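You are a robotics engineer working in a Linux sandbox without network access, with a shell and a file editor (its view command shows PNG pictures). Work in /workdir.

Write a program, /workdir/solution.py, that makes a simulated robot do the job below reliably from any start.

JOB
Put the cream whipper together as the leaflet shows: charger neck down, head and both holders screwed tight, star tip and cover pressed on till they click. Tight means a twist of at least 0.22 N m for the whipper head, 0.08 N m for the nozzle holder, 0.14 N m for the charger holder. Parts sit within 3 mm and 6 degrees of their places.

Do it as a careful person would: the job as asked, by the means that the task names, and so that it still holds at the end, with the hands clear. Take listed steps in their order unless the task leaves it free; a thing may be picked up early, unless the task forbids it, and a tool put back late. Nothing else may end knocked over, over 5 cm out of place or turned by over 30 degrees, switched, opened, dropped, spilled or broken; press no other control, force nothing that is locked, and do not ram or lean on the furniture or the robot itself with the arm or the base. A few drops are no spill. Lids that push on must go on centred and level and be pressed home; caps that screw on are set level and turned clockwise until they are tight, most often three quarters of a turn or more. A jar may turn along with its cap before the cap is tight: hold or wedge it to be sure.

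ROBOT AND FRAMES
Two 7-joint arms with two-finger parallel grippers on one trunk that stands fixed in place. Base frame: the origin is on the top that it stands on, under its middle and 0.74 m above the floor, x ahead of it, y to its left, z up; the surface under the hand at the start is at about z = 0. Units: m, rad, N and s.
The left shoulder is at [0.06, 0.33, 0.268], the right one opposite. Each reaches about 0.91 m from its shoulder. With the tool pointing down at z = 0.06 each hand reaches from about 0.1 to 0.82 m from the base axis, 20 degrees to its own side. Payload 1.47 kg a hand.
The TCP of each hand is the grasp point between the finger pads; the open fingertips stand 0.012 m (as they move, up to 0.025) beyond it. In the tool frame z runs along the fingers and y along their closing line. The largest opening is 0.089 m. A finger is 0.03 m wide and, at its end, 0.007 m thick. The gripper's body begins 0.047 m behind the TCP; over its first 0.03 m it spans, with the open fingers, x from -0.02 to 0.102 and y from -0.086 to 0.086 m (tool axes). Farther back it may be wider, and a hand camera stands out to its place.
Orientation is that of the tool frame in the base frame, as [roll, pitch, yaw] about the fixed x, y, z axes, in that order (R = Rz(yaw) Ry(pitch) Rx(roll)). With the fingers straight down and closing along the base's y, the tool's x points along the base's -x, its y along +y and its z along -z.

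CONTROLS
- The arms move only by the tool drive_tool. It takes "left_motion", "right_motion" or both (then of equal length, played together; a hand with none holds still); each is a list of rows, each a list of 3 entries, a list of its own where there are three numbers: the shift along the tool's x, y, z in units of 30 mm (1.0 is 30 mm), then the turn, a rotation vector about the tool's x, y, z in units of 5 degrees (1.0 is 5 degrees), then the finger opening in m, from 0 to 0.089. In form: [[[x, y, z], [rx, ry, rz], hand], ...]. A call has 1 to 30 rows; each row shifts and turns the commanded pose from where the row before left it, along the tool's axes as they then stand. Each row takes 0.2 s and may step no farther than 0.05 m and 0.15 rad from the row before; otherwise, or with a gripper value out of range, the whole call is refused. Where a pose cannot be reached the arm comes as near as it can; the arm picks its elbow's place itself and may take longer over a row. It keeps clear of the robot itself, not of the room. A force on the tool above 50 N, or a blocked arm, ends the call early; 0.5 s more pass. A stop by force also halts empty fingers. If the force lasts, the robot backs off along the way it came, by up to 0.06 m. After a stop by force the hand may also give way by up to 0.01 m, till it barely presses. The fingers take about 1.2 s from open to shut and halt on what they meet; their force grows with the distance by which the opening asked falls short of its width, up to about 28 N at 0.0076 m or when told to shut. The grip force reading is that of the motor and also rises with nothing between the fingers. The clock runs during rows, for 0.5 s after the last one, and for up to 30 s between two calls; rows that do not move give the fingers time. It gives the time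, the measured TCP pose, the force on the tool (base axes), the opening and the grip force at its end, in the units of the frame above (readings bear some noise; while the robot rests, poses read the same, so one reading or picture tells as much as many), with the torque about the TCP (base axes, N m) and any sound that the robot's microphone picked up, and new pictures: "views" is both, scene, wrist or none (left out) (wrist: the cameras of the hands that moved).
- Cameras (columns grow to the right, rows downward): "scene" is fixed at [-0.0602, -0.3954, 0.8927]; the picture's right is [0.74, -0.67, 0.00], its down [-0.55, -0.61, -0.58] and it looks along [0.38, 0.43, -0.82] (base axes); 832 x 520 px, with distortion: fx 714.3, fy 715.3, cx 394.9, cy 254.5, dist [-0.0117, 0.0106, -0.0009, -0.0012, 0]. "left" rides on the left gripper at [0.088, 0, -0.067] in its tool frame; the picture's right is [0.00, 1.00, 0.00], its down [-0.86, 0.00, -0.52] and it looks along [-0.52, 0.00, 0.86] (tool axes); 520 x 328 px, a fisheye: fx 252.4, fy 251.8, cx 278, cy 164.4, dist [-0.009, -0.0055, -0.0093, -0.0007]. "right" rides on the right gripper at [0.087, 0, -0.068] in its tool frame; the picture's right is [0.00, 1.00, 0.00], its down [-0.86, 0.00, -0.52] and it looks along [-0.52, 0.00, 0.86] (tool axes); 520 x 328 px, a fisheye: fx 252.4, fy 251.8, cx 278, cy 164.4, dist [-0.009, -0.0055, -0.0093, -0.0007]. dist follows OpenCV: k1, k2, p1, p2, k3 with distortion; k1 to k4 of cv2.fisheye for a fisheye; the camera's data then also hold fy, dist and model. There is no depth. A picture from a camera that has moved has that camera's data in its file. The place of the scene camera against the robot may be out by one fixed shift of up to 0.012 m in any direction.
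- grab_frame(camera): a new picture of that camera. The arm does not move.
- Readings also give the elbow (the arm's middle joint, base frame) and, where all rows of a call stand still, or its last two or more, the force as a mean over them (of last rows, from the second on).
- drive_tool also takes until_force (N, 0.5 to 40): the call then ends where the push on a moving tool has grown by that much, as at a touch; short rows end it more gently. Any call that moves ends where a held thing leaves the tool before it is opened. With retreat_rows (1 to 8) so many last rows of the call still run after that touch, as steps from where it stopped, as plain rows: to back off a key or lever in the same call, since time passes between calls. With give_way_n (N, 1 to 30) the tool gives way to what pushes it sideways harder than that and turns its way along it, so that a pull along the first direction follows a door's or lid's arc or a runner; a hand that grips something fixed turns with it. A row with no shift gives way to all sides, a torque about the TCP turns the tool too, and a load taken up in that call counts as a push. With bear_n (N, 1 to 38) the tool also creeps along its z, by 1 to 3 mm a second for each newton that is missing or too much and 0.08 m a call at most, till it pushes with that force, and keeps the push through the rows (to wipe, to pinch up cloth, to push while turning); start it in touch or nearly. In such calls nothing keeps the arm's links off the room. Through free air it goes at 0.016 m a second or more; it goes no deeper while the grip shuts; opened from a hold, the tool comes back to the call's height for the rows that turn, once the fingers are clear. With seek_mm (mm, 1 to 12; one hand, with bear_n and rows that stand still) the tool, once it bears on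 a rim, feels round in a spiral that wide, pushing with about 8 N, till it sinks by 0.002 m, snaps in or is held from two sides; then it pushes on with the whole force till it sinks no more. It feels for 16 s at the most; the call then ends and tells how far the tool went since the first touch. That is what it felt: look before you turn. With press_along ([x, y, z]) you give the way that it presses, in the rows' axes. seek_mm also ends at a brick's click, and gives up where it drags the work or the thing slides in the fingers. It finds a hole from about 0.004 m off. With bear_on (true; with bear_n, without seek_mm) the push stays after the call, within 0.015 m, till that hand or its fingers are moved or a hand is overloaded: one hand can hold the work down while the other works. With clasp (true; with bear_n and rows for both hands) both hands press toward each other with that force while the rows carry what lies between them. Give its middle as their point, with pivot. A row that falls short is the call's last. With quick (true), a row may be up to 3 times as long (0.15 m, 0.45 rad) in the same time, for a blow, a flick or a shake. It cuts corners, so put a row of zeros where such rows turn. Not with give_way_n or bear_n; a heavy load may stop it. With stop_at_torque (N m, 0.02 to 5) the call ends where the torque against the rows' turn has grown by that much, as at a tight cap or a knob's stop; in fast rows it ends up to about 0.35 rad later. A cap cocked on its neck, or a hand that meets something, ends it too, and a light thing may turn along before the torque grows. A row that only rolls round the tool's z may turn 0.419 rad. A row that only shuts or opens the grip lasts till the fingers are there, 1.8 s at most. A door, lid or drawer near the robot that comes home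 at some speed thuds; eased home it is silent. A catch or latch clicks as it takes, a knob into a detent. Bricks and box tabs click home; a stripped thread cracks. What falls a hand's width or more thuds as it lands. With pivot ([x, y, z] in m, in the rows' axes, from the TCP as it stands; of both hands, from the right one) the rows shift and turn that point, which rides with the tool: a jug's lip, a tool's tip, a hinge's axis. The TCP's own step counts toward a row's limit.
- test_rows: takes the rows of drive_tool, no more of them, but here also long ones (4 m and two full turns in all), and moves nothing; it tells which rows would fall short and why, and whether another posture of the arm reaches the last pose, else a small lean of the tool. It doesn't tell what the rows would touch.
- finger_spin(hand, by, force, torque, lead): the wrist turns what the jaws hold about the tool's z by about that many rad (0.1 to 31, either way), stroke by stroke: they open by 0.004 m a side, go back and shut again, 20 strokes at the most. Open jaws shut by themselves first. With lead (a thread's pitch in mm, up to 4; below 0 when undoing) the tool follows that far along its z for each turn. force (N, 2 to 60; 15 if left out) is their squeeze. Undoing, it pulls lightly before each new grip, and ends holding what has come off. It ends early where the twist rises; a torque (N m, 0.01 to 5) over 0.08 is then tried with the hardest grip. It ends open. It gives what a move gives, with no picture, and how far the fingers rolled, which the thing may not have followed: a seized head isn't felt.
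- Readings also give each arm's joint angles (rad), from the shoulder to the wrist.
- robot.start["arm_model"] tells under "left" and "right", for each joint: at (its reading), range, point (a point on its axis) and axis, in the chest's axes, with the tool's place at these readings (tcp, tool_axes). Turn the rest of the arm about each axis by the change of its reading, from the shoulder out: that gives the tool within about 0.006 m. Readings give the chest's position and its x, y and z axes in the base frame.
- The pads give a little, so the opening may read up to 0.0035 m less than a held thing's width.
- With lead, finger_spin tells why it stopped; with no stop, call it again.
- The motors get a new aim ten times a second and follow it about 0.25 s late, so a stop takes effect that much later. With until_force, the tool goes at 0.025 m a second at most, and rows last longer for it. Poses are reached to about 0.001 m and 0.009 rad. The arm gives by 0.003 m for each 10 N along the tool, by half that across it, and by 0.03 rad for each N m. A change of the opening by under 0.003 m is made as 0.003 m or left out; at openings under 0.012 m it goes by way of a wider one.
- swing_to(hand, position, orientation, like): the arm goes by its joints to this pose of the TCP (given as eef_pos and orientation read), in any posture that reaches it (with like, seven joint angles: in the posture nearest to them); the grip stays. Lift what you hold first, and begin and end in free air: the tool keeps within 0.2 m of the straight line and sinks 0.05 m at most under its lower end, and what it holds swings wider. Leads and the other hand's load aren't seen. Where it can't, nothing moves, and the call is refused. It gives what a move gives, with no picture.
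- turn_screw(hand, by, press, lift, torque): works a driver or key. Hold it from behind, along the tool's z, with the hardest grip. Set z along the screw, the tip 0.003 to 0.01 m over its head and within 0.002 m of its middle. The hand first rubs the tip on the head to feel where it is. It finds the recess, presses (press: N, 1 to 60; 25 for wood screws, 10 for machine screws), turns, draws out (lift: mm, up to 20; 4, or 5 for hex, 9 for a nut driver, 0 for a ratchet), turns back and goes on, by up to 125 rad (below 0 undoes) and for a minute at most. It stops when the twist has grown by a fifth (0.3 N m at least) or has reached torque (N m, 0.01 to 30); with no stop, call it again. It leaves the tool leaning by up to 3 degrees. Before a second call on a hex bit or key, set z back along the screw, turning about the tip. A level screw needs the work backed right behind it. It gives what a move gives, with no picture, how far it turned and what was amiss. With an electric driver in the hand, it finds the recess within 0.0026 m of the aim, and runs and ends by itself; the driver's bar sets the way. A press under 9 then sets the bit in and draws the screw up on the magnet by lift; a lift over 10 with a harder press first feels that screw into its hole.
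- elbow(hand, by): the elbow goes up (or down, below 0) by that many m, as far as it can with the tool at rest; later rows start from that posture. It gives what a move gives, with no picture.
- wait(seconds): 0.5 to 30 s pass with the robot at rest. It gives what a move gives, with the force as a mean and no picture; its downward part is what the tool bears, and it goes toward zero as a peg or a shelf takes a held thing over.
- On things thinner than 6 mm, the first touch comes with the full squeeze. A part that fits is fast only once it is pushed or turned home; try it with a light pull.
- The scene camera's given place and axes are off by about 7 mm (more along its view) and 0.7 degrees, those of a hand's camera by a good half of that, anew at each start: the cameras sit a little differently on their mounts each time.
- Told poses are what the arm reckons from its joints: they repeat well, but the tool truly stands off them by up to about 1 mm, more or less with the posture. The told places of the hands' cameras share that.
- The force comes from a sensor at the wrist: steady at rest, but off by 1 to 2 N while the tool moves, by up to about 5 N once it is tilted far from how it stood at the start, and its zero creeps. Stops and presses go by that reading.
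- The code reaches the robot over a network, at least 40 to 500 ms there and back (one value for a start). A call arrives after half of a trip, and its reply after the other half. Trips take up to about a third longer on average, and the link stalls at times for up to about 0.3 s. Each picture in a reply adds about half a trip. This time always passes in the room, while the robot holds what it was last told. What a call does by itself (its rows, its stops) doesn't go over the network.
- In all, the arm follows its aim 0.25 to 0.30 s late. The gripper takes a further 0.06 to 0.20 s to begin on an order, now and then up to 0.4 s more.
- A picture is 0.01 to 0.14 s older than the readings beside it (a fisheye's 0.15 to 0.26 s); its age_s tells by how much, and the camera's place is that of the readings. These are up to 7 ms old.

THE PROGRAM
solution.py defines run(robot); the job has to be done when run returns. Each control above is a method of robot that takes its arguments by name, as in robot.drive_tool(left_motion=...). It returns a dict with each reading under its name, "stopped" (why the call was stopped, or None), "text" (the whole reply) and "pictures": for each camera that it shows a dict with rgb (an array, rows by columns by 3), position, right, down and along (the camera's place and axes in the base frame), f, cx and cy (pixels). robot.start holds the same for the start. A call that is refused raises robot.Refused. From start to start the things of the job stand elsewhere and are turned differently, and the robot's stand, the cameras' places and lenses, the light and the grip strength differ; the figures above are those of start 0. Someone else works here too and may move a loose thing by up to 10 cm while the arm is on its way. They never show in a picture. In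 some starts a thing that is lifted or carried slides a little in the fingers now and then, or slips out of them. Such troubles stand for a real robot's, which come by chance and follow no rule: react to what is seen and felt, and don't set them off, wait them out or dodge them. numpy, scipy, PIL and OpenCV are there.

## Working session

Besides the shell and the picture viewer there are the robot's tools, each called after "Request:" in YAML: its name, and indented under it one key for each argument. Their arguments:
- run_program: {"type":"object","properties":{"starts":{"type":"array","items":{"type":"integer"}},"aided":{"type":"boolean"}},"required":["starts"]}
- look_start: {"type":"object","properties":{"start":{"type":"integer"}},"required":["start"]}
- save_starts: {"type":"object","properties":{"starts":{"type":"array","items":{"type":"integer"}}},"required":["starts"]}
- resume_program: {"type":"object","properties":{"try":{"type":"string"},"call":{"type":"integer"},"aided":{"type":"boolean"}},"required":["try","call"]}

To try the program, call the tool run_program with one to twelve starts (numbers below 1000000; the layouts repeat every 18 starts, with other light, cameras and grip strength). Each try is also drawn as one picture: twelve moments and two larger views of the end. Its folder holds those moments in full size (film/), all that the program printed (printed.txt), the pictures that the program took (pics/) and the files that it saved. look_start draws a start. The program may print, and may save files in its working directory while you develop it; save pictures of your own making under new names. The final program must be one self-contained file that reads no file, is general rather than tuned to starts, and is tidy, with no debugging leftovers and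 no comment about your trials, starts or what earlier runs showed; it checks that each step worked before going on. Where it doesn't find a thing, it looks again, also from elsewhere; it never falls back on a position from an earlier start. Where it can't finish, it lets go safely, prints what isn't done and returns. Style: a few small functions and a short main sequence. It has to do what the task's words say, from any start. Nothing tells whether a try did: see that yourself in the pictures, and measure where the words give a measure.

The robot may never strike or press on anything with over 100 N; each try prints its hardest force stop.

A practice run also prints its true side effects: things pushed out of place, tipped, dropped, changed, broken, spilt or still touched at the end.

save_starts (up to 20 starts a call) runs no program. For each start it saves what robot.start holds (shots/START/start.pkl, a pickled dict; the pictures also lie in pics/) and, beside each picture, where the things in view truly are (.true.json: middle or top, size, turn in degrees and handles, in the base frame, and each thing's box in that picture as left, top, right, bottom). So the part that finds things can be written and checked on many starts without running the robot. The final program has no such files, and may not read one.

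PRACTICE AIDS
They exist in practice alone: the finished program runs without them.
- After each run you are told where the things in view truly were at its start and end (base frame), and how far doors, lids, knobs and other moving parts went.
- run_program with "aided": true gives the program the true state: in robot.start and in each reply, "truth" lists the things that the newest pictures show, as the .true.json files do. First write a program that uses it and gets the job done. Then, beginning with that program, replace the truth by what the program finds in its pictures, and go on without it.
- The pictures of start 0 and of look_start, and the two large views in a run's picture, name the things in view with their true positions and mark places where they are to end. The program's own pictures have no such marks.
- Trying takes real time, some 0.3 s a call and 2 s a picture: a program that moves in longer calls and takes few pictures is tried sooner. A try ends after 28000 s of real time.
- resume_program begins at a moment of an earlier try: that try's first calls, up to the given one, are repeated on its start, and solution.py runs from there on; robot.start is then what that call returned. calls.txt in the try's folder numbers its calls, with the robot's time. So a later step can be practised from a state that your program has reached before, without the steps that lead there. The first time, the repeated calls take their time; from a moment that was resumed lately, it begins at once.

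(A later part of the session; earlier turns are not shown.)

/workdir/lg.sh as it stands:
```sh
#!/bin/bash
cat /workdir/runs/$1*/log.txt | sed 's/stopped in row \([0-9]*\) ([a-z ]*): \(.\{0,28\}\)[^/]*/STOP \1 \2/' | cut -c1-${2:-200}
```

```bash
cd /workdir; ./lg.sh 030 200; cd runs/030_start1; python -c "
import cv2,numpy as np
a=[cv2.imread(f)[60:390] for f in ('al_piston.png','ck_piston.png','al_nozzleho.png','ck_nozzleho.png')];cv2.imwrite('/workdir/v/a.png',np.vstack(a))"
```

```text
whipper [0.58] [ 0.21  2.18 -0.  ] x heading 81.10534337808525 74.00886995678921
piston refit [0.61] [2.09 0.06 0.  ] [0. 0. 1.]
grasp left (np.float64(9.6), np.float64(25.6)) [-0.   0.  26.5] [ 0.  0. -1.]
 align piston [0.51 0.53] held moved [ 0.33 -0.52  1.89] W [-0.12 -0.43  0.42] err [-0.57 -0.51 -1.48] rot [ 0.   -0.12  0.  ]
 align piston [0.52 0.53] held moved [ 0.02 -0.11 -0.3 ] W [0.05 0.03 0.26] err [-0.71 -0.15  0.28] rot [ 0.05 -0.46  0.  ]
 align piston [0.51 0.52] held moved [ 0.31 -0.06  0.12] W [-0.06 -0.03 -0.01] err [0.11 0.57 0.35] rot [-0.24  0.12  0.  ]
  #521 671s drive_ l {'until_force': 3} p[316.8  38.  191.9] F[-0.1  0.4  0.1] Mz-0.020 o9.9 g28 j7 -1.76 STOP 28 the force on the tool change
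 lowered to [317.57  37.84 141.82] [-0.1  0.4  0.1]
 check piston [0.48 0.53] [-17.46   0.21 132.75] [0.01 0.   1.  ]
[('r bottle', [0.322, 0.054, 0.059], [0.0, 0.118], 0, -75.0), ('e piston', [0.317, 0.038, 0.159], [0.14, 0.178], 0, -56.0)]
CHECKPOINT piston 532
nozzle holder refit [0.44] [-0.32 -0.38  0.61] [-0.67  0.74 -0.01]
grasp right (np.float64(22.4), np.float64(38.4)) [-3.03  5.18 17.  ] [-0.49  0.83 -0.26]
 align nozzle holder [0.48 0.55] held moved [ 0.08  0.63 -0.42] W [ 0.46 -0.8  -1.02] err [ 0.19 -1.75 -1.09] rot [-0.34  1.34  0.  ]
 align nozzle holder [0.48 0.57] held moved [ 0.43  0.41 -0.42] W [ 0.02  0.16 -0.45] err [-0.43 -0.15  0.14] rot [ 0.58  0.82 -0.  ]
 align nozzle holder [0.49 0.57] held moved [-0.13 -0.12  0.08] W [-0.07 -0.14 -0.26] err [ 0.32  0.54 -0.22] rot [-0.19 -0.07  0.  ]
  #574 745s drive_ r {'until_force': 3} p[327.3  21.  186.8] F[-1.7 -0.3  0.1] Mz-0.220 o22.9 g22 j7 -2.51 STOP 17 the force on the tool change
 lowered to [317.95  37.2  163.15] [-1.7 -0.3  0.1]
[('r bottle', [0.322, 0.054, 0.059], [0.0, 0.118], 0, -75.0), ('e holder', [0.317, 0.038, 0.181], [0.162, 0.201], 2, -61.0)]
 check nozzle holder [0.47 0.57] [-17.01   0.15 161.34] [ 0.01 -0.03  1.  ]
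[('r bottle', [0.322, 0.054, 0.059], [0.0, 0.118], 0, -75.0), ('e holder', [0.317, 0.038, 0.179], [0.16, 0.198], 0, -54.0)]
CHECKPOINT nozzle 587
```

View /workdir/v/a.png

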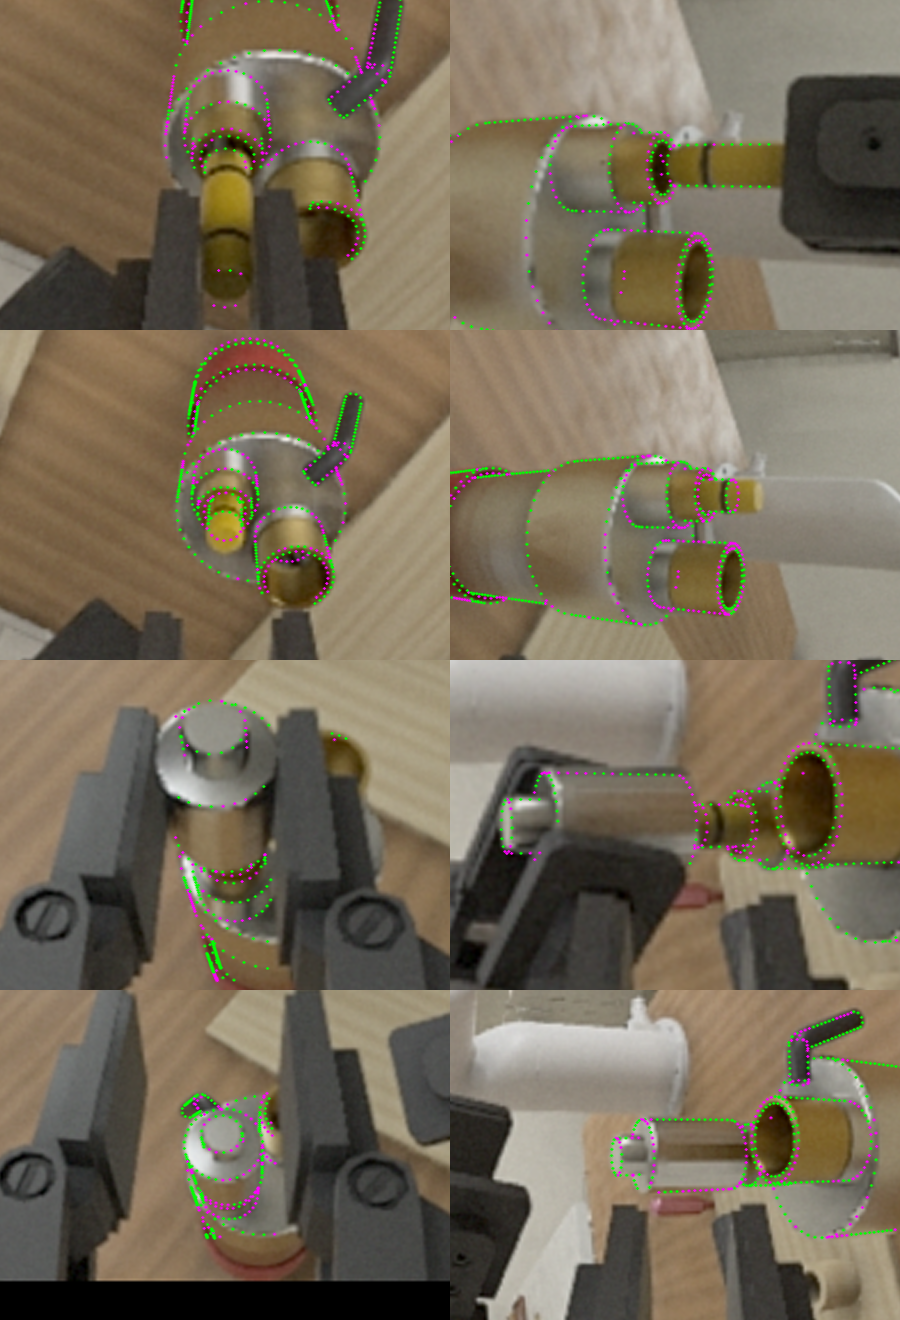

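```bash
cd /workdir; ls; wc -l src/*.py *.py; cat build.sh lg.sh
```

```text
D.pkl
D2.pkl
__pycache__
build.sh
cal0.py
cam0.pkl
data.py
dev.py
ex1.py
ex2.py
exp.py
fake.py
geo.py
gt.pkl
gt.py
kin.py
lg.sh
lib0.py
o1.txt
o2.txt
pics
prof.json
prof.py
rec.py
runs
shots
solution.py
src
start0
survey_exp.py
t1.py
t10.py
t11.py
t2.py
t3.py
t4.py
t5.py
t6.py
t7.py
t8.py
t9.py
v
whip.py
xcell.py
   203 src/a_geometry.py
    69 src/b_shapes.py
   166 src/c_vision.py
   212 src/d_arms.py
   141 src/f_handling.py
    14 cal0.py
     9 data.py
    24 dev.py
    39 ex1.py
    81 ex2.py
    42 exp.py
    23 fake.py
    21 geo.py
    20 gt.py
    29 kin.py
    27 lib0.py
    69 prof.py
    24 rec.py
    12 solution.py
    13 survey_exp.py
     5 t1.py
    15 t10.py
     8 t11.py
    18 t2.py
    13 t3.py
    18 t4.py
    12 t5.py
    12 t6.py
     8 t7.py
    15 t8.py
    13 t9.py
   791 whip.py
    20 xcell.py
  2186 total
#!/bin/bash
cat /workdir/src/*.py > /workdir/whip.py
#!/bin/bash
cat /workdir/runs/$1*/log.txt | sed 's/stopped in row \([0-9]*\) ([a-z ]*): \(.\{0,28\}\)[^/]*/STOP \1 \2/' | cut -c1-${2:-200}
```

```bash
cd /workdir; cat src/a_geometry.py src/b_shapes.py
```

```text
import copy
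import functools
import itertools

import cv2
import numpy as np
from scipy import ndimage
from scipy.sparse import csgraph
from scipy.spatial.transform import Rotation

MM = 0.001
X, Y, Z = np.eye(3)
inv, norm, rad = np.linalg.inv, np.linalg.norm, np.radians
RNG = np.random.default_rng(0)


# ---------------------------------------------------------------- geometry

def turn(vector):
    return Rotation.from_rotvec(vector).as_matrix()


def frame(origin=(0, 0, 0), axes=np.eye(3)):
    pose = np.tile(np.eye(4), np.broadcast_shapes(np.shape(origin)[:-1], np.shape(axes)[:-2]) + (1, 1))
    pose[..., :3, :3], pose[..., :3, 3] = axes, origin
    return pose


def unit(vector):
    return vector / np.maximum(norm(vector, axis=-1, keepdims=True), 1e-12)


def axes_from(z, x):
    """Axes with the given z, and with x as near to the given x as can be."""
    z = unit(np.asarray(z, float))
    y = unit(np.cross(z, x))
    return np.array([np.cross(y, z), y, z]).T


def heading(angle):
    return np.stack([np.cos(angle), np.sin(angle), 0 * angle], -1)


def place(pose, points):
    return (pose[..., :3, :3] @ points.swapaxes(-1, -2) + pose[..., :3, 3:]).swapaxes(-1, -2)


def shifted(pose, by):
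    return frame(pose[..., :3, 3] + by, pose[..., :3, :3])


def twisted(pose, twist, about=None):
    """The pose shifted by twist[:3] and turned by twist[3:] about a point."""
    about = pose[:3, 3] if about is None else about
    return frame(about + twist[:3], turn(twist[3:])) @ frame(-about) @ pose


def grid(*ranges):
    return np.stack(np.meshgrid(*ranges, indexing="ij"), -1)


def spread(a, b, step):
    """Evenly spaced points between a and b."""
    count = max(1, round(norm(b - a) / step))
    return a + (b - a) * (np.arange(count)[:, None] + 0.5) / count


class Lathe:
    """A turned solid. Its outline is (radius, height) in mm, counterclockwise."""
    CELL, MARGIN = 0.2 * MM, 4 * MM

    def __init__(self, *outline):
        self.outline = np.array(outline, float) * MM
        self.sides = [(a, b) for a, b in zip(self.outline, np.roll(self.outline, -1, 0)) if a[0] + b[0] > 0]
        self.radius, self.height = self.outline.max(0)
        self.low = np.array([0, self.outline[:, 1].min() - self.MARGIN])
        cells = grid(*[np.arange(a, b + self.MARGIN, self.CELL) for a, b in zip(self.low, self.outline.max(0))])
        gap, inside = np.inf, False
        for a, b in self.sides:
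            along = np.clip((cells - a) @ (b - a) / ((b - a) @ (b - a)), 0, 1)[..., None]
            gap = np.minimum(gap, norm(cells - a - along * (b - a), axis=-1))
            if a[1] != b[1]:
                wall = np.interp(cells[..., 1], *np.array(sorted([a[::-1].tolist(), b[::-1].tolist()])).T)
                inside ^= ((a[1] > cells[..., 1]) != (b[1] > cells[..., 1])) & (cells[..., 0] < wall)
        self.field = np.where(inside, -gap, gap)
        self.surface = np.vstack([self.ring(r, z, 4 * MM) for a, b in self.sides for r, z in spread(a, b, 4 * MM)])

    @staticmethod
    def ring(radius, height, step):
        count = int(np.clip(2 * np.pi * radius / step, 8, 48))
        return heading(np.arange(count) * 2 * np.pi / count) * radius + height * Z

    def gap(self, points):
        cell = (np.stack([np.hypot(points[..., 0], points[..., 1]), points[..., 2]], -1) - self.low) / self.CELL
        near = np.clip(cell, 0, np.array(self.field.shape) - 1)
        index = (near + 0.5).astype(int)
        return self.field[index[..., 0], index[..., 1]] + norm(cell - near, axis=-1) * self.CELL

    def contour(self, eye, step=2 * MM):
        """Points and tangents of the rims and the outline as seen from eye."""
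        normals = [unit(np.array([b[1] - a[1], a[0] - b[0]])) for a, b in self.sides]
        reach, bearing = np.hypot(*eye[:2]), np.arctan2(eye[1], eye[0])
        points, tangents = [], []
        for k, ((a, b), normal) in enumerate(zip(self.sides, normals)):
            level = normal @ (a - [0, eye[2]])
            if abs(level) < abs(normal[0]) * reach and normal @ [1, 0] > 0:
                for out in heading(bearing + np.array([1, -1]) * np.arccos(level / (normal[0] * reach))):
                    line = spread(a, b, step) @ [out, Z]
                    points.append(line)
                    tangents.append(np.tile(unit((b - a) @ [out, Z]), (len(line), 1)))
            before = normals[k - 1]
            if a[0] > 0 and before[0] * normal[1] > before[1] * normal[0]:
                rim = self.ring(*a, step)
                sight = np.c_[rim[:, :2] @ eye[:2] / a[0] - a[0], np.full(len(rim), eye[2] - a[1])]
                faces = (sight @ before > 0).astype(int) + (sight @ normal > 0)
                rim = rim[(faces == 1) | (faces == 2) & (before @ normal < 0.5)]
                points.append(rim)
                tangents.append(unit(np.cross(Z, rim)))
        return np.vstack(points), np.vstack(tangents)


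class Box:
    """A block between two corners, in mm."""

    def __init__(self, low, high):
        self.low, self.high = np.array(low) * MM, np.array(high) * MM

    @property
    def surface(self):
        step = max(self.high - self.low) / 9
        cells = grid(*[np.linspace(a, b, 2 + int((b - a) / step)) for a, b in zip(self.low, self.high)]).reshape(-1, 3)
        return cells[self.gap(cells) > -1e-6]

    def gap(self, points):
        out = np.maximum(self.low - points, points - self.high)
        return norm(np.maximum(out, 0), axis=-1) + np.minimum(out.max(-1), 0)

    def contour(self, eye, step=8 * MM):
        """Points and tangents of those edges of the top face that stand against the background."""
        corners = np.array([self.low, self.high])[[[0, 0, 1], [1, 0, 1], [1, 1, 1], [0, 1, 1]], range(3)]
        points, tangents = [np.zeros((0, 3))], [np.zeros((0, 3))]
        for a, b in zip(corners, np.roll(corners, -1, 0)):
            if np.cross(b - a, Z) @ (eye - a) < 0 < eye[2] - a[2]:
                points.append(spread(a, b, step))
                tangents.append(np.tile(unit(b - a), (len(points[-1]), 1)))
        return np.vstack(points), np.vstack(tangents)


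class Balls:
    """A chain of spheres."""

    def __init__(self, centres, radius):
        self.centres, self.radius = centres, radius
        self.surface = np.vstack([centres + radius * side for side in (X, Y, Z, -X, -Y, -Z)])

    def gap(self, points):
        return norm(points[..., None, :] - self.centres, axis=-1).min(-1) - self.radius


class Thing:
    """Solids, each with its own frame, that move as one."""

    def __init__(self, name, solids, pose=np.eye(4)):
        self.name, self.solids, self.pose = name, solids, pose
        self.surface = np.vstack([place(at, solid.surface) for solid, at in solids])
        self.corners = [place(at, grid(*zip(solid.surface.min(0) - 2 * MM, solid.surface.max(0) + 2 * MM)).reshape(-1, 3))
                        for solid, at in solids]
        self.middle = (self.surface.min(0) + self.surface.max(0)) / 2
        self.size = norm(self.surface - self.middle, axis=1).max() + 3 * MM

    def at(self, pose):
        other = copy.copy(self)
        other.pose = pose
        return other

    @property
    def centre(self):
        return self.pose[:3, :3] @ self.middle + self.pose[:3, 3]

    @property
    def axis(self):
        return self.pose[:3, 2]

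    def gap(self, points, within=0.03):
        """How far the points lie from the thing; far ones count as `within`."""
        flat = points.reshape(-1, 3).T
        gaps = np.full(flat.shape[1], float(within))
        for (solid, at), corners in zip(self.solids, self.corners):
            box, near = place(self.pose, corners), np.ones(len(gaps), bool)
            for values, low, high in zip(flat, box.min(0) - within, box.max(0) + within):
                near &= (low < values) & (values < high)
            if near.any():
                gaps[near] = np.minimum(gaps[near], solid.gap(place(inv(self.pose @ at), flat.T[near])))
        return gaps.reshape(points.shape[:-1])

    def contour(self, eye):
        points, tangents = [], []
        for solid, at in self.solids:
            pose = self.pose @ at
            p, t = solid.contour((eye - pose[:3, 3]) @ pose[:3, :3])
            points.append(place(pose, p))
            tangents.append(t @ pose[:3, :3].T)
        return np.vstack(points), np.vstack(tangents)


# ---------------------------------------------------------------- the things of the job, in mm

HERE = np.eye(4)


def mm(x=0, y=0, z=0, axes=np.eye(3)):
    return frame(np.array([x, y, z]) * MM, axes)


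def rod(a, b, radius):
    a, b = np.array(a, float), np.array(b, float)
    length = norm(b - a)
    return Lathe((0, 0), (radius, 0), (radius, length), (0, length)), mm(*a, axes_from(b - a, X))


def pipe(inner, outer, low, high):
    return Lathe((inner, low), (outer, low), (outer, high), (inner, high))


def turned(name, *outline):
    return Thing(name, [(Lathe(*outline), HERE)])


NOZZLE_PORT, CHARGER_PORT = -17.6, 14.3
BOTTLE = turned("bottle", (0, 0), (29.3, 0), (29.3, 10), (26, 10), (26, 93.5), (21.2, 106), (21.2, 118), (18.2, 118),
                (18.2, 4), (0, 4))
SLEEVE = turned("sleeve", (27.3, 0), (29.5, 0), (29.5, 45), (27.3, 45))
TUBE = turned("measuring tube", (12.3, 0), (15, 0), (17, 4), (17, 35.4), (21.2, 35.4), (21.2, 37.4), (14.6, 37.4),
              (14.6, 49.4), (12.3, 49.4))
GASKET = turned("gasket", (16.3, 0), (21.4, 0), (21.4, 5), (16.3, 5))
HEAD = Thing("head", [(Lathe((23, 0), (28.7, 0), (28.7, 32.3), (0, 32.3), (0, 29), (23, 29)), HERE),
                      (Lathe((6.1, 32), (10.2, 32), (10.2, 47.4), (8, 47.4), (8, 55.4), (6.1, 55.4)), mm(NOZZLE_PORT)),
                      (pipe(10.1, 11.9, 32, 57.4), mm(CHARGER_PORT)),
                      rod((0, 21, 36.4), (0, 34.7, 35.3), 3), rod((0, 34.7, 35.3), (0, 46.3, 8.1), 3)])
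PISTON = turned("piston", (0, 0), (4.5, 0), (4.5, 26.5), (4.8, 27.5), (4.8, 38), (0, 38))
NOZZLE_HOLDER = turned("nozzle holder", (9.5, 0), (11.2, 0), (11.2, 30), (5.6, 30), (5.6, 38), (0, 38), (0, 26), (9.5, 26))
CHARGER = turned("charger", (0, 0), (3.6, 0), (3.6, 8), (8.8, 17.7), (8.8, 58.8), (7.7, 61.6), (4.1, 64.6), (0, 65))
CHARGER_HOLDER = turned("charger holder", (13.4, 0), (14.9, 0), (14.9, 66.2), (11.4, 70), (0, 70), (0, 66), (13.4, 64))
TIP = turned("star tip", (7, 0), (9.6, 0), (9.6, 12), (7.4, 12), (7, 23.7), (3.8, 36), (2.8, 36), (5.5, 23.7), (5.5, 12), (7, 12))
COVER = turned("cover", (9.2, 0), (10.2, 0), (10.2, 29), (0, 29), (0, 27.5), (9.2, 27.5))
PARTS = {part.name: part for part in (BOTTLE, SLEEVE, TUBE, GASKET, HEAD, PISTON, NOZZLE_HOLDER, CHARGER, CHARGER_HOLDER, TIP, COVER)}

BOARD = (Box((-135, -100, 0), (135, 100, 9)), HERE)
LEFT_BOARD = Thing("left board", [BOARD, (Lathe((0, 9), (18.3, 9), (18.3, 19), (15, 19), (15, 23.5), (0, 23.5)), mm(55, 50))])
RIGHT_BOARD = Thing("right board", [BOARD, (pipe(10.3, 15.8, 9, 37.5), mm(0, 55)), (pipe(6.8, 11.2, 9, 24.5), mm(-78, 55))])
LEAFLET = Thing("leaflet", [(Box((0, -210, -4), (300, 210, 0)), mm(0, 0, 5.5, turn(-rad(60) * Y)))])
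ROOM = Thing("room", [(Box((-900, -900, -100), (900, 900, 0)), HERE), (Box((720, -900, 0), (900, 900, 900)), HERE)])
TRUNK = Thing("trunk", [(Box((-100, -50, 0), (56, 50, 115)), HERE), (Box((-25, -25, 0), (25, 25, 900)), HERE),
                        *[(Balls(spread(0 * Z, 0.3 * Z, 0.02), 0.065), mm(60, side * 330, -10)) for side in (1, -1)]])


def fingertip(opening):
    """How far the fingertips stand beyond the TCP, in m."""
    return np.sqrt(0.055 ** 2 - (opening / 2 - 0.009) ** 2) - 0.030


@functools.cache
def gripper(opening):
    half, tip = opening / 2, fingertip(opening * MM) / MM
    finger = [(Box((-15, half, tip - 40), (15, half + 7, tip)), HERE),
              (Box((-12, half + 7, tip - 40), (12, half + 13, tip - 10)), HERE),
              (Box((-8, -9, 0), (8, 6, 47)), mm(0, half + 9, tip - 41, axes_from([0, 1, -1.05], X))),
              (Box((-13, -7, 0), (13, 7, 55)), mm(0, half + 8, tip - 41, axes_from([0, 12 - half, -tip - 30], X)))]
    body = [Box((-28, -53, -100), (28, 53, -45)), Box((-36, -50, -150), (36, 50, -100)),
            Box((-58, -18, -120), (-28, 18, -78)), Box((70, -14, -100), (108, 14, -68)), Box((36, -6, -125), (70, 6, -85))]
    mirror = frame(axes=turn(np.pi * Z))
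    return Thing("hand", finger + [(box, mirror @ at) for box, at in finger] + [(box, HERE) for box in body])
```

```bash
cd /workdir; cat src/c_vision.py src/d_arms.py
```

```text
# ---------------------------------------------------------------- pictures

def told_pose(picture):
    axes = np.array([picture[key] for key in ("right", "down", "along")]).T
    return frame(picture["position"], Rotation.from_matrix(axes).as_matrix())


class Camera:
    """A hand camera: its place on the tool as told, and by how much that turns out to be off."""

    def __init__(self, picture, tool):
        self.told, self.error = inv(tool) @ told_pose(picture), HERE

    @property
    def mount(self):
        return self.told @ self.error


class View:
    """One picture of a hand camera."""

    def __init__(self, picture, camera, hand):
        self.lens, self.camera, self.hand = picture, camera, hand
        self.told, self.offset = told_pose(picture), np.zeros(3)
        self.rgb = cv2.GaussianBlur(picture["rgb"].astype(np.float32), (0, 0), 0.7)
        tone = self.rgb @ np.float32([[0.5, 1.4, 0.6], [0.5, -1.4, 0.6], [0.3, 0, -1.2]])
        level = cv2.GaussianBlur(self.rgb.mean(2), (0, 0), 5)[..., None] + 20
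        self.slopes = [cv2.Sobel(tone, -1, 1 - k, k, scale=1 / 8) / level for k in (0, 1)]

    @property
    def pose(self):
        return shifted(self.told @ self.camera.error, self.offset)

    @property
    def eye(self):
        return self.pose[:3, 3]

    def pixel(self, points):
        """Where the points show; far outside the picture if they are out of the lens's circle."""
        pose, lens = self.pose, self.lens
        local = (points - pose[:3, 3]) @ pose[:3, :3]
        aside = np.hypot(local[..., 0], local[..., 1])
        angle = np.arctan2(aside, local[..., 2])
        scale = angle * np.polyval([*lens["dist"][::-1], 1], angle ** 2) / np.maximum(aside, 1e-9)
        pixels = local[..., :2] * scale[..., None] * [lens["f"], lens["fy"]] + [lens["cx"], lens["cy"]]
        return np.where(angle[..., None] < 1.03, pixels, -99)

    def clear(self):
        """The pixels that the camera's own hand does not cover."""
        mask = np.zeros(self.rgb.shape[:2], np.uint8)
        for box, at in self.hand.solids[:8]:
            pixels = self.pixel(place(self.hand.pose @ at, box.surface))
            pixels = pixels[pixels[:, 0] > -99]
            if len(pixels) > 2:
                cv2.fillConvexPoly(mask, cv2.convexHull(pixels.round().astype(np.int32)), 1)
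        mask[0] = mask[-16:] = mask[:, [0, -1]] = 1
        return cv2.distanceTransform(1 - mask, cv2.DIST_L2, 3)

    @staticmethod
    def sample(image, pixels):
        flat = pixels.reshape(-1, 2).astype(np.float32)
        rows = np.resize(flat, (len(flat) // 1024 + 1, 1024, 2))
        values = cv2.remap(image, rows, None, cv2.INTER_LINEAR).reshape(-1, *image.shape[2:])
        return values[:len(flat)].reshape(*pixels.shape[:-1], *image.shape[2:])

    def hidden(self, points, things):
        """Which of the points lie behind one of the things."""
        towards, hidden = unit(self.eye - points), np.zeros(len(points), bool)
        for thing in things:
            along = ((thing.centre - points) * towards).sum(1)
            near = (norm(points + along[:, None] * towards - thing.centre, axis=1) < thing.size) & ~hidden
            if near.any():
                steps = np.linspace(0, 1, 40) ** 1.6
                first = np.maximum(along[near] - thing.size, 0.7 * MM)
                last = np.clip(along[near] + thing.size, 0.7 * MM, norm(self.eye - points[near], axis=1) - 0.02)
                path = (first[:, None] + (last - first)[:, None] * steps)[..., None] * towards[near, None]
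                hidden[near] = thing.gap(points[near, None] + path, 0).min(1) < -0.15 * MM
        return hidden


class Edges:
    """The edges that a view shows across a thing's expected contour, up to `reach` pixels from it."""

    def __init__(self, view, thing, others, reach, margin=3):
        self.view, self.thing = view, thing
        points, tangents = thing.contour(view.eye)
        keep = view.sample(view.clear, view.pixel(points)) > margin
        keep[keep] = ~view.hidden(points[keep], [thing, *others])
        self.points, tangents = points[keep], tangents[keep]
        self.pixels = view.pixel(self.points)
        rate = (view.pixel(self.points[:, None] + 1e-5 * np.eye(3)) - self.pixels[:, None]) / 1e-5
        along = unit(np.einsum("nk,nkp->np", tangents, rate))
        self.across = along @ [[0, 1], [-1, 0]]
        self.rate = np.einsum("nkp,np->nk", rate, self.across)
        steps = np.arange(-reach - 1, reach + 1.1, 0.5)
        spots = (self.pixels[:, None, None] + steps[:, None, None] * self.across[:, None, None]
                 + np.array([[-1.2], [0], [1.2]]) * along[:, None, None])
        slope = np.stack([view.sample(image, spots).mean(2) for image in view.slopes], -1)
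        strength = norm(np.einsum("nscp,np->nsc", slope, self.across), axis=-1)
        aslant = norm(np.einsum("nscp,np->nsc", slope, along), axis=-1)
        before, here, after = strength[:, :-2], strength[:, 1:-1], strength[:, 2:]
        peak = (here > before) & (here >= after)
        self.offsets = steps[1:-1] + peak * 0.25 * (after - before) / np.maximum(2 * here - before - after, 1e-9)
        clean = np.maximum(here - 1.5 * aslant[:, 1:-1], 0) ** 2
        self.weights = peak * clean / (clean + 0.035 ** 2)

    def nearest(self, expected, width):
        """For each point, where its edge lies and how far that can be trusted."""
        share = self.weights * np.exp(-0.5 * ((self.offsets - expected[:, None]) / width) ** 2)
        total = share.sum(1)
        return (share * self.offsets).sum(1) / np.maximum(total, 1e-9), total / (total + 0.3)

    def match(self):
        return (self.weights * np.exp(-0.5 * (self.offsets / 0.8) ** 2)).max(1, initial=0)


FREE = np.array([0.01, 0.01, 0.01, 0.3, 0.3, 0.3])
LEVEL = np.array([0.01, 0.01, 0, 0, 0, 0.3])


def fit(views, loose, others=(), reaches=(6, 3, 2), mounts=0, drift=0):
    """Move the things in `loose` (thing: how far it may shift and turn) till their contours lie on the pictures' edges.

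    With `mounts` the cameras may also move on their tools, and with `drift` each picture's place may shift by that much.
    Returns how well each thing matches, from 0 to 1.
    """
    things, cameras = list(loose), list(dict.fromkeys(view.camera for view in views))
    slack = np.concatenate([*loose.values(), np.tile(mounts * np.array([4 * MM] * 3 + [0.01] * 3), len(cameras)),
                            np.tile([drift] * 3 + [0] * 3, len(views))])
    moved = np.zeros(len(slack))
    for reach in reaches:
        found = [Edges(view, thing, [other for other in (*things, *others) if other is not thing], reach, reach + 1)
                 for thing in things for view in views]
        blocks = []
        for edges in found:
            block = np.zeros((len(edges.points), len(slack) // 6, 6))
            pose, rate = edges.view.pose, edges.rate
            block[:, things.index(edges.thing)] = np.c_[rate, np.cross(edges.points - edges.thing.centre, rate)]
            block[:, len(things) + cameras.index(edges.view.camera)] = -np.c_[
                rate @ pose[:3, :3], np.cross(edges.points - pose[:3, 3], rate) @ pose[:3, :3]]
            block[:, len(things) + len(cameras) + views.index(edges.view), :3] = -rate
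            blocks.append(block.reshape(-1, len(slack))[:, slack > 0] * slack[slack > 0])
        rates, step = np.vstack(blocks), np.zeros((slack > 0).sum())
        for width in np.geomspace(reach * 0.6, max(0.6, reach * 0.2), 8):
            seen, trust = map(np.concatenate, zip(*[e.nearest(b @ step, width) for e, b in zip(found, blocks)]))
            weighed = rates.T * trust / (3 * width ** 2)
            step = np.linalg.solve(weighed @ rates + np.eye(len(step)), weighed @ seen - moved[slack > 0])
        change = np.zeros(len(slack))
        change[slack > 0] = step
        moved += change
        twists = iter((change * slack).reshape(-1, 6))
        for thing, twist in zip(things, twists):
            thing.pose = twisted(thing.pose, twist, thing.centre)
        for camera, twist in zip(cameras, twists):
            camera.error = camera.error @ frame(twist[:3], turn(twist[3:]))
        for view, twist in zip(views, twists):
            view.offset = view.offset + twist[:3]
    return [match(views, thing, [other for other in (*things, *others) if other is not thing]) for thing in things]


def match(views, thing, others=()):
    values = np.concatenate([Edges(view, thing, others, 2).match() for view in views])
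    return values.sum() / (len(values) + 10)


# ---------------------------------------------------------------- the arms

class Trouble(Exception):
    """A step did not go as planned."""


OPEN = 0.089
DOWN = np.diag([-1.0, 1, -1])
REST = np.array([0.6, -0.2, 0, 2, 0, 1.4, 0])
STIFFNESS = np.array([0.7, 1, 1, 0.3, 1, 0.3, 0])
LINK_RADIUS = 0.06
CRUISE = 0.095


def clearance(points, things, within=0.03):
    """For each set of points, how near it comes to the things."""
    return np.min([thing.gap(points, within).min(-1) for thing in things], 0)


class Arm:
    """One arm with its gripper and camera. `load` is what it holds, placed in the tool's frame."""

    def __init__(self, cell, side):
        start = cell.robot.start
        model, chest = start["arm_model"][side], np.array(start["chest position"])
        self.cell, self.side, self.opening, self.load = cell, side, OPEN, None
        self.zero, self.limits = np.array(model["at"]), np.array(model["range"]).T
        self.points, self.axes = model["point"] + chest, unit(np.array(model["axis"]))
        self.tcp = frame(model["tcp"] + chest, Rotation.from_matrix(np.array(model["tool_axes"]).T).as_matrix())
        self.camera = Camera(start["pictures"][side], self.pose)

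    def reading(self, name):
        return np.array(self.cell.state[f"{self.side}_{name}"])

    @property
    def pose(self):
        return frame(self.reading("eef_pos"), Rotation.from_euler("xyz", self.reading("orientation")).as_matrix())

    @property
    def posture(self):
        return self.reading("joint angles")

    @property
    def hand(self):
        return gripper(round(self.reading("opening") / MM)).at(self.pose)

    @property
    def body(self):
        forearm = self.links(self.posture[None])[0]
        return Thing("arm", [(Balls(np.vstack([spread(self.points[0], forearm[0], 0.04), forearm]), LINK_RADIUS), HERE)])

    def chain(self, postures):
        """The tool's poses, and the joints' places and axes."""
        poses, points, axes = np.tile(HERE, (len(postures), 1, 1)), [], []
        for angles, point, axis in zip((postures - self.zero).T, self.points, self.axes):
            points.append(place(poses, point[None])[:, 0])
            axes.append(poses[:, :3, :3] @ axis)
            poses = poses @ frame(point) @ frame(axes=turn(angles[:, None] * axis)) @ frame(-point)
        return poses @ self.tcp, np.stack(points, 1), np.stack(axes, 1)

    def links(self, postures):
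        """Centres of spheres that fill the forearm and the wrist."""
        tools, joints, _ = self.chain(postures)
        forearm = joints[:, 3, None] + (joints[:, 4] - joints[:, 3])[:, None] * np.linspace(0, 1, 9)[:, None]
        return np.concatenate([forearm, place(tools, np.outer([-0.24, -0.2], Z))], 1)

    def solve(self, goals, postures, ease=25):
        """Postures that reach the goals, found from the given ones and eased toward rest, and whether they do."""
        for step in range(ease + 12):
            tools, points, axes = self.chain(postures)
            error = np.c_[goals[..., :3, 3] - tools[:, :3, 3],
                          0.3 * Rotation.from_matrix(goals[..., :3, :3] @ tools[:, :3, :3].swapaxes(1, 2)).as_rotvec()]
            rates = np.concatenate([np.cross(axes, tools[:, None, :3, 3] - points), 0.3 * axes], 2)
            pull = (REST - postures) * STIFFNESS * 0.2 * (step < ease)
            left = error - np.einsum("nj,njk->nk", pull, rates)
            move = pull + (rates @ np.linalg.solve(rates.swapaxes(1, 2) @ rates + 1e-4 * np.eye(6), left[..., None]))[..., 0]
            move /= np.maximum(1, np.abs(move).max(1, keepdims=True) / 0.4)
            postures = np.clip(postures + move, self.limits[0] + 0.12, self.limits[1] - 0.12)
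        return postures, norm(error, axis=1) < 0.3 * MM

    def reach(self, goals, things):
        """For each goal the easiest posture that keeps the links clear, and its strain; infinite if there is none."""
        seeds = REST + [[0, 0, 0, 0, 0, 0, -2], [0] * 7, [0, 0, 0, 0, 0, 0, 2], [0, 0, 0.5, 0, 1, 0, 0], [0, 0, -0.5, 0, -1, 0, 0]]
        postures, reached = self.solve(np.repeat(goals, len(seeds), 0), np.tile(seeds, (len(goals), 1)))
        reached &= clearance(self.links(postures), things, 0.1) > LINK_RADIUS + 0.01
        near_limit = np.maximum(0.45 - np.minimum(postures - self.limits[0], self.limits[1] - postures), 0).sum(1)
        strain = np.where(reached, norm((postures - REST) * STIFFNESS, axis=1) + 3 * near_limit, np.inf)
        best = strain.reshape(len(goals), -1).argmin(1) + len(seeds) * np.arange(len(goals))
        return postures[best], strain[best]

    @property
    def other(self):
        return next(arm for arm in self.cell.arms if arm is not self)

    @property
    def carried(self):
        return [self.load.at(self.pose @ self.load.pose)] if self.load else []

    def obstacles(self, but=()):
        things = [ROOM, TRUNK, *self.cell.things, self.other.hand, self.other.body, *self.other.carried]
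        return [thing for thing in things if thing not in but]

    def outline(self):
        """Points on the hand and its load, in the tool's frame."""
        hand = gripper(round(self.reading("opening") / MM)).surface[::3]
        return np.vstack([hand, place(self.load.pose, self.load.surface[::3])]) if self.load else hand

    def call(self, control, **arguments):
        try:
            self.cell.state = getattr(self.cell.robot, control)(**arguments)
        except self.cell.robot.Refused as refusal:
            raise Trouble(f"the {self.side} arm refused: {refusal}")
        return self.cell.state["stopped"]

    def drive(self, rows, **options):
        """Play rows of (shift, turn) in the tool's axes; returns why they were stopped, if they were."""
        rows = [[list(shift / 0.03), list(rotation / rad(5)), float(self.opening)] for shift, rotation in rows]
        return self.call("drive_tool", **{f"{self.side}_motion": rows}, **options)

    def line(self, goal, step=0.03, **options):
        """Move the tool straight to the goal; returns why it was stopped, if it was."""
        way = inv(self.pose) @ goal
        rotation = Rotation.from_matrix(way[:3, :3]).as_rotvec()
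        count = int(max(min(norm(way[:3, 3]) / step, 29), norm(rotation) / 0.12)) + 1
        return self.drive([(way[:3, 3] @ turn(rotation * k / count) / count, rotation / count) for k in range(count)], **options)

    def grip(self, opening):
        opening = min(max(opening, 0), OPEN)
        if opening != self.opening:
            self.opening = opening
            self.drive([(0 * Z, 0 * Z)] * 2)

    def route(self, goal):
        """Postures that lead to the goal posture through free air; none if there is no way."""
        ends, outline, things = np.array([self.posture, goal]), self.outline(), self.obstacles()

        def room(postures):
            """For each posture: the hand's height, its distance from things, and that of the links."""
            points = place(self.chain(postures)[0], outline)
            return np.c_[points[..., 2].min(1), clearance(points, things), clearance(self.links(postures), things, 0.1)]

        least = np.minimum(room(ends).min(0) * [0.85, 0.7, 0.9], [CRUISE - 0.012, 0.02, LINK_RADIUS])
        free = functools.cache(lambda a, b: (room(spread(stops[a], stops[b], 0.04)) > least).all())
        eased = [shifted(tool, up * Z - back * tool[:3, 2]) for up in (0, 0.04, 0.12) for back in (0, 0.05, 0.12)
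                 for tool in self.chain(ends)[0]]
        hubs = [[swivel, -0.3, 0, 2.1, 0, 1.2, end[6]] for swivel in (-0.8, -0.2, 0.4, 1) for end in ends]
        stops, more = ends, np.vstack([self.solve(np.array(eased[2:]), np.tile(ends, (8, 1)), 0)[0], hubs])
        for _ in range(3):
            stops = np.vstack([stops, more[(room(more) > least).all(1)]])
            lengths = norm(stops[:, None] - stops, axis=2) + 0.1
            while (onward := csgraph.dijkstra(lengths, indices=1, return_predecessors=True)[1])[0] >= 0:
                way = [0]
                while way[-1] != 1 and free(way[-1], onward[way[-1]]):
                    way.append(onward[way[-1]])
                if way[-1] == 1:
                    return stops[way]
                lengths[way[-1], onward[way[-1]]] = lengths[onward[way[-1]], way[-1]] = np.inf
            more = np.clip(RNG.normal(RNG.choice(stops, 30), 0.35), self.limits[0] + 0.15, self.limits[1] - 0.15)
        return []

    def swing(self, postures):
        """Travel through the postures, in stages so short that the arm keeps to the checked way."""
        for a, b in itertools.pairwise(postures):
            count = int(np.abs((b - a) / [0.8, 0.6, 0.8, 0.6, 0.8, 0.8, 2]).max()) + 1
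            for stage in a + (b - a) * np.arange(1, count + 1)[:, None] / count:
                tool = self.chain(stage[None])[0][0]
                if self.call("swing_to", hand=self.side, position=list(tool[:3, 3]), like=list(stage),
                             orientation=list(Rotation.from_matrix(tool[:3, :3]).as_euler("xyz"))):
                    raise Trouble(self.cell.state["stopped"])

    def go(self, goals, costs=0, within=0.015):
        """Travel to the cheapest of the goals that is clear and in reach, and return its number."""
        costs = np.zeros(len(goals)) + costs
        for batch in np.array_split(np.argsort(costs), len(goals) // 40 + 1):
            batch = batch[clearance(place(goals[batch], self.outline()), self.obstacles()) > within]
            if len(batch):
                postures, strain = self.reach(goals[batch], self.obstacles())
                total = costs[batch] + 0.3 * strain + 0.05 * norm(postures - self.posture, axis=1)
                for k in np.argsort(total)[:2]:
                    if np.isfinite(total[k]) and len(way := self.route(postures[k])):
                        self.swing(way)
                        return batch[k]
        raise Trouble(f"the {self.side} arm finds no free way")

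    def raised(self, tool):
        """The tool pose moved up till the hand and its load are above all that lies about."""
        return shifted(tool, max(CRUISE - place(tool, self.outline())[:, 2].min(), 0) * Z)

    def rise(self):
        if norm(self.raised(self.pose) - self.pose) > 5 * MM:
            self.line(self.raised(self.pose))

    def park(self):
        outward = np.sign(self.points[0, 1])
        goal = frame((0.22, outward * 0.52, 0.35), turn(outward * rad(90) * Z) @ DOWN)
        if norm(goal - self.pose) > 0.05:
            self.rise()
            self.go(goal[None])

    def look(self):
        self.call("wait", seconds=0.5)
        return View(self.cell.robot.grab_frame(camera=self.side)["pictures"][self.side], self.camera, self.hand)

    def viewpoints(self, target, *options):
        """Tool poses that show the target, for all choices of (bearing, angle of height, distance, roll, aim)."""
        choices = grid(*options).reshape(-1, 5)
        bearing, height, distance, roll, aim = choices.T[..., None]
        axes = turn(bearing * Z) @ turn(-height * Y) @ np.array([-Y, Z, -X]).T @ turn(roll * Z) @ turn(-aim * X)
        back = heading(bearing[:, 0]) * np.cos(height) + Z * np.sin(height)
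        return frame(target + distance * back, axes) @ inv(self.camera.mount), choices
```

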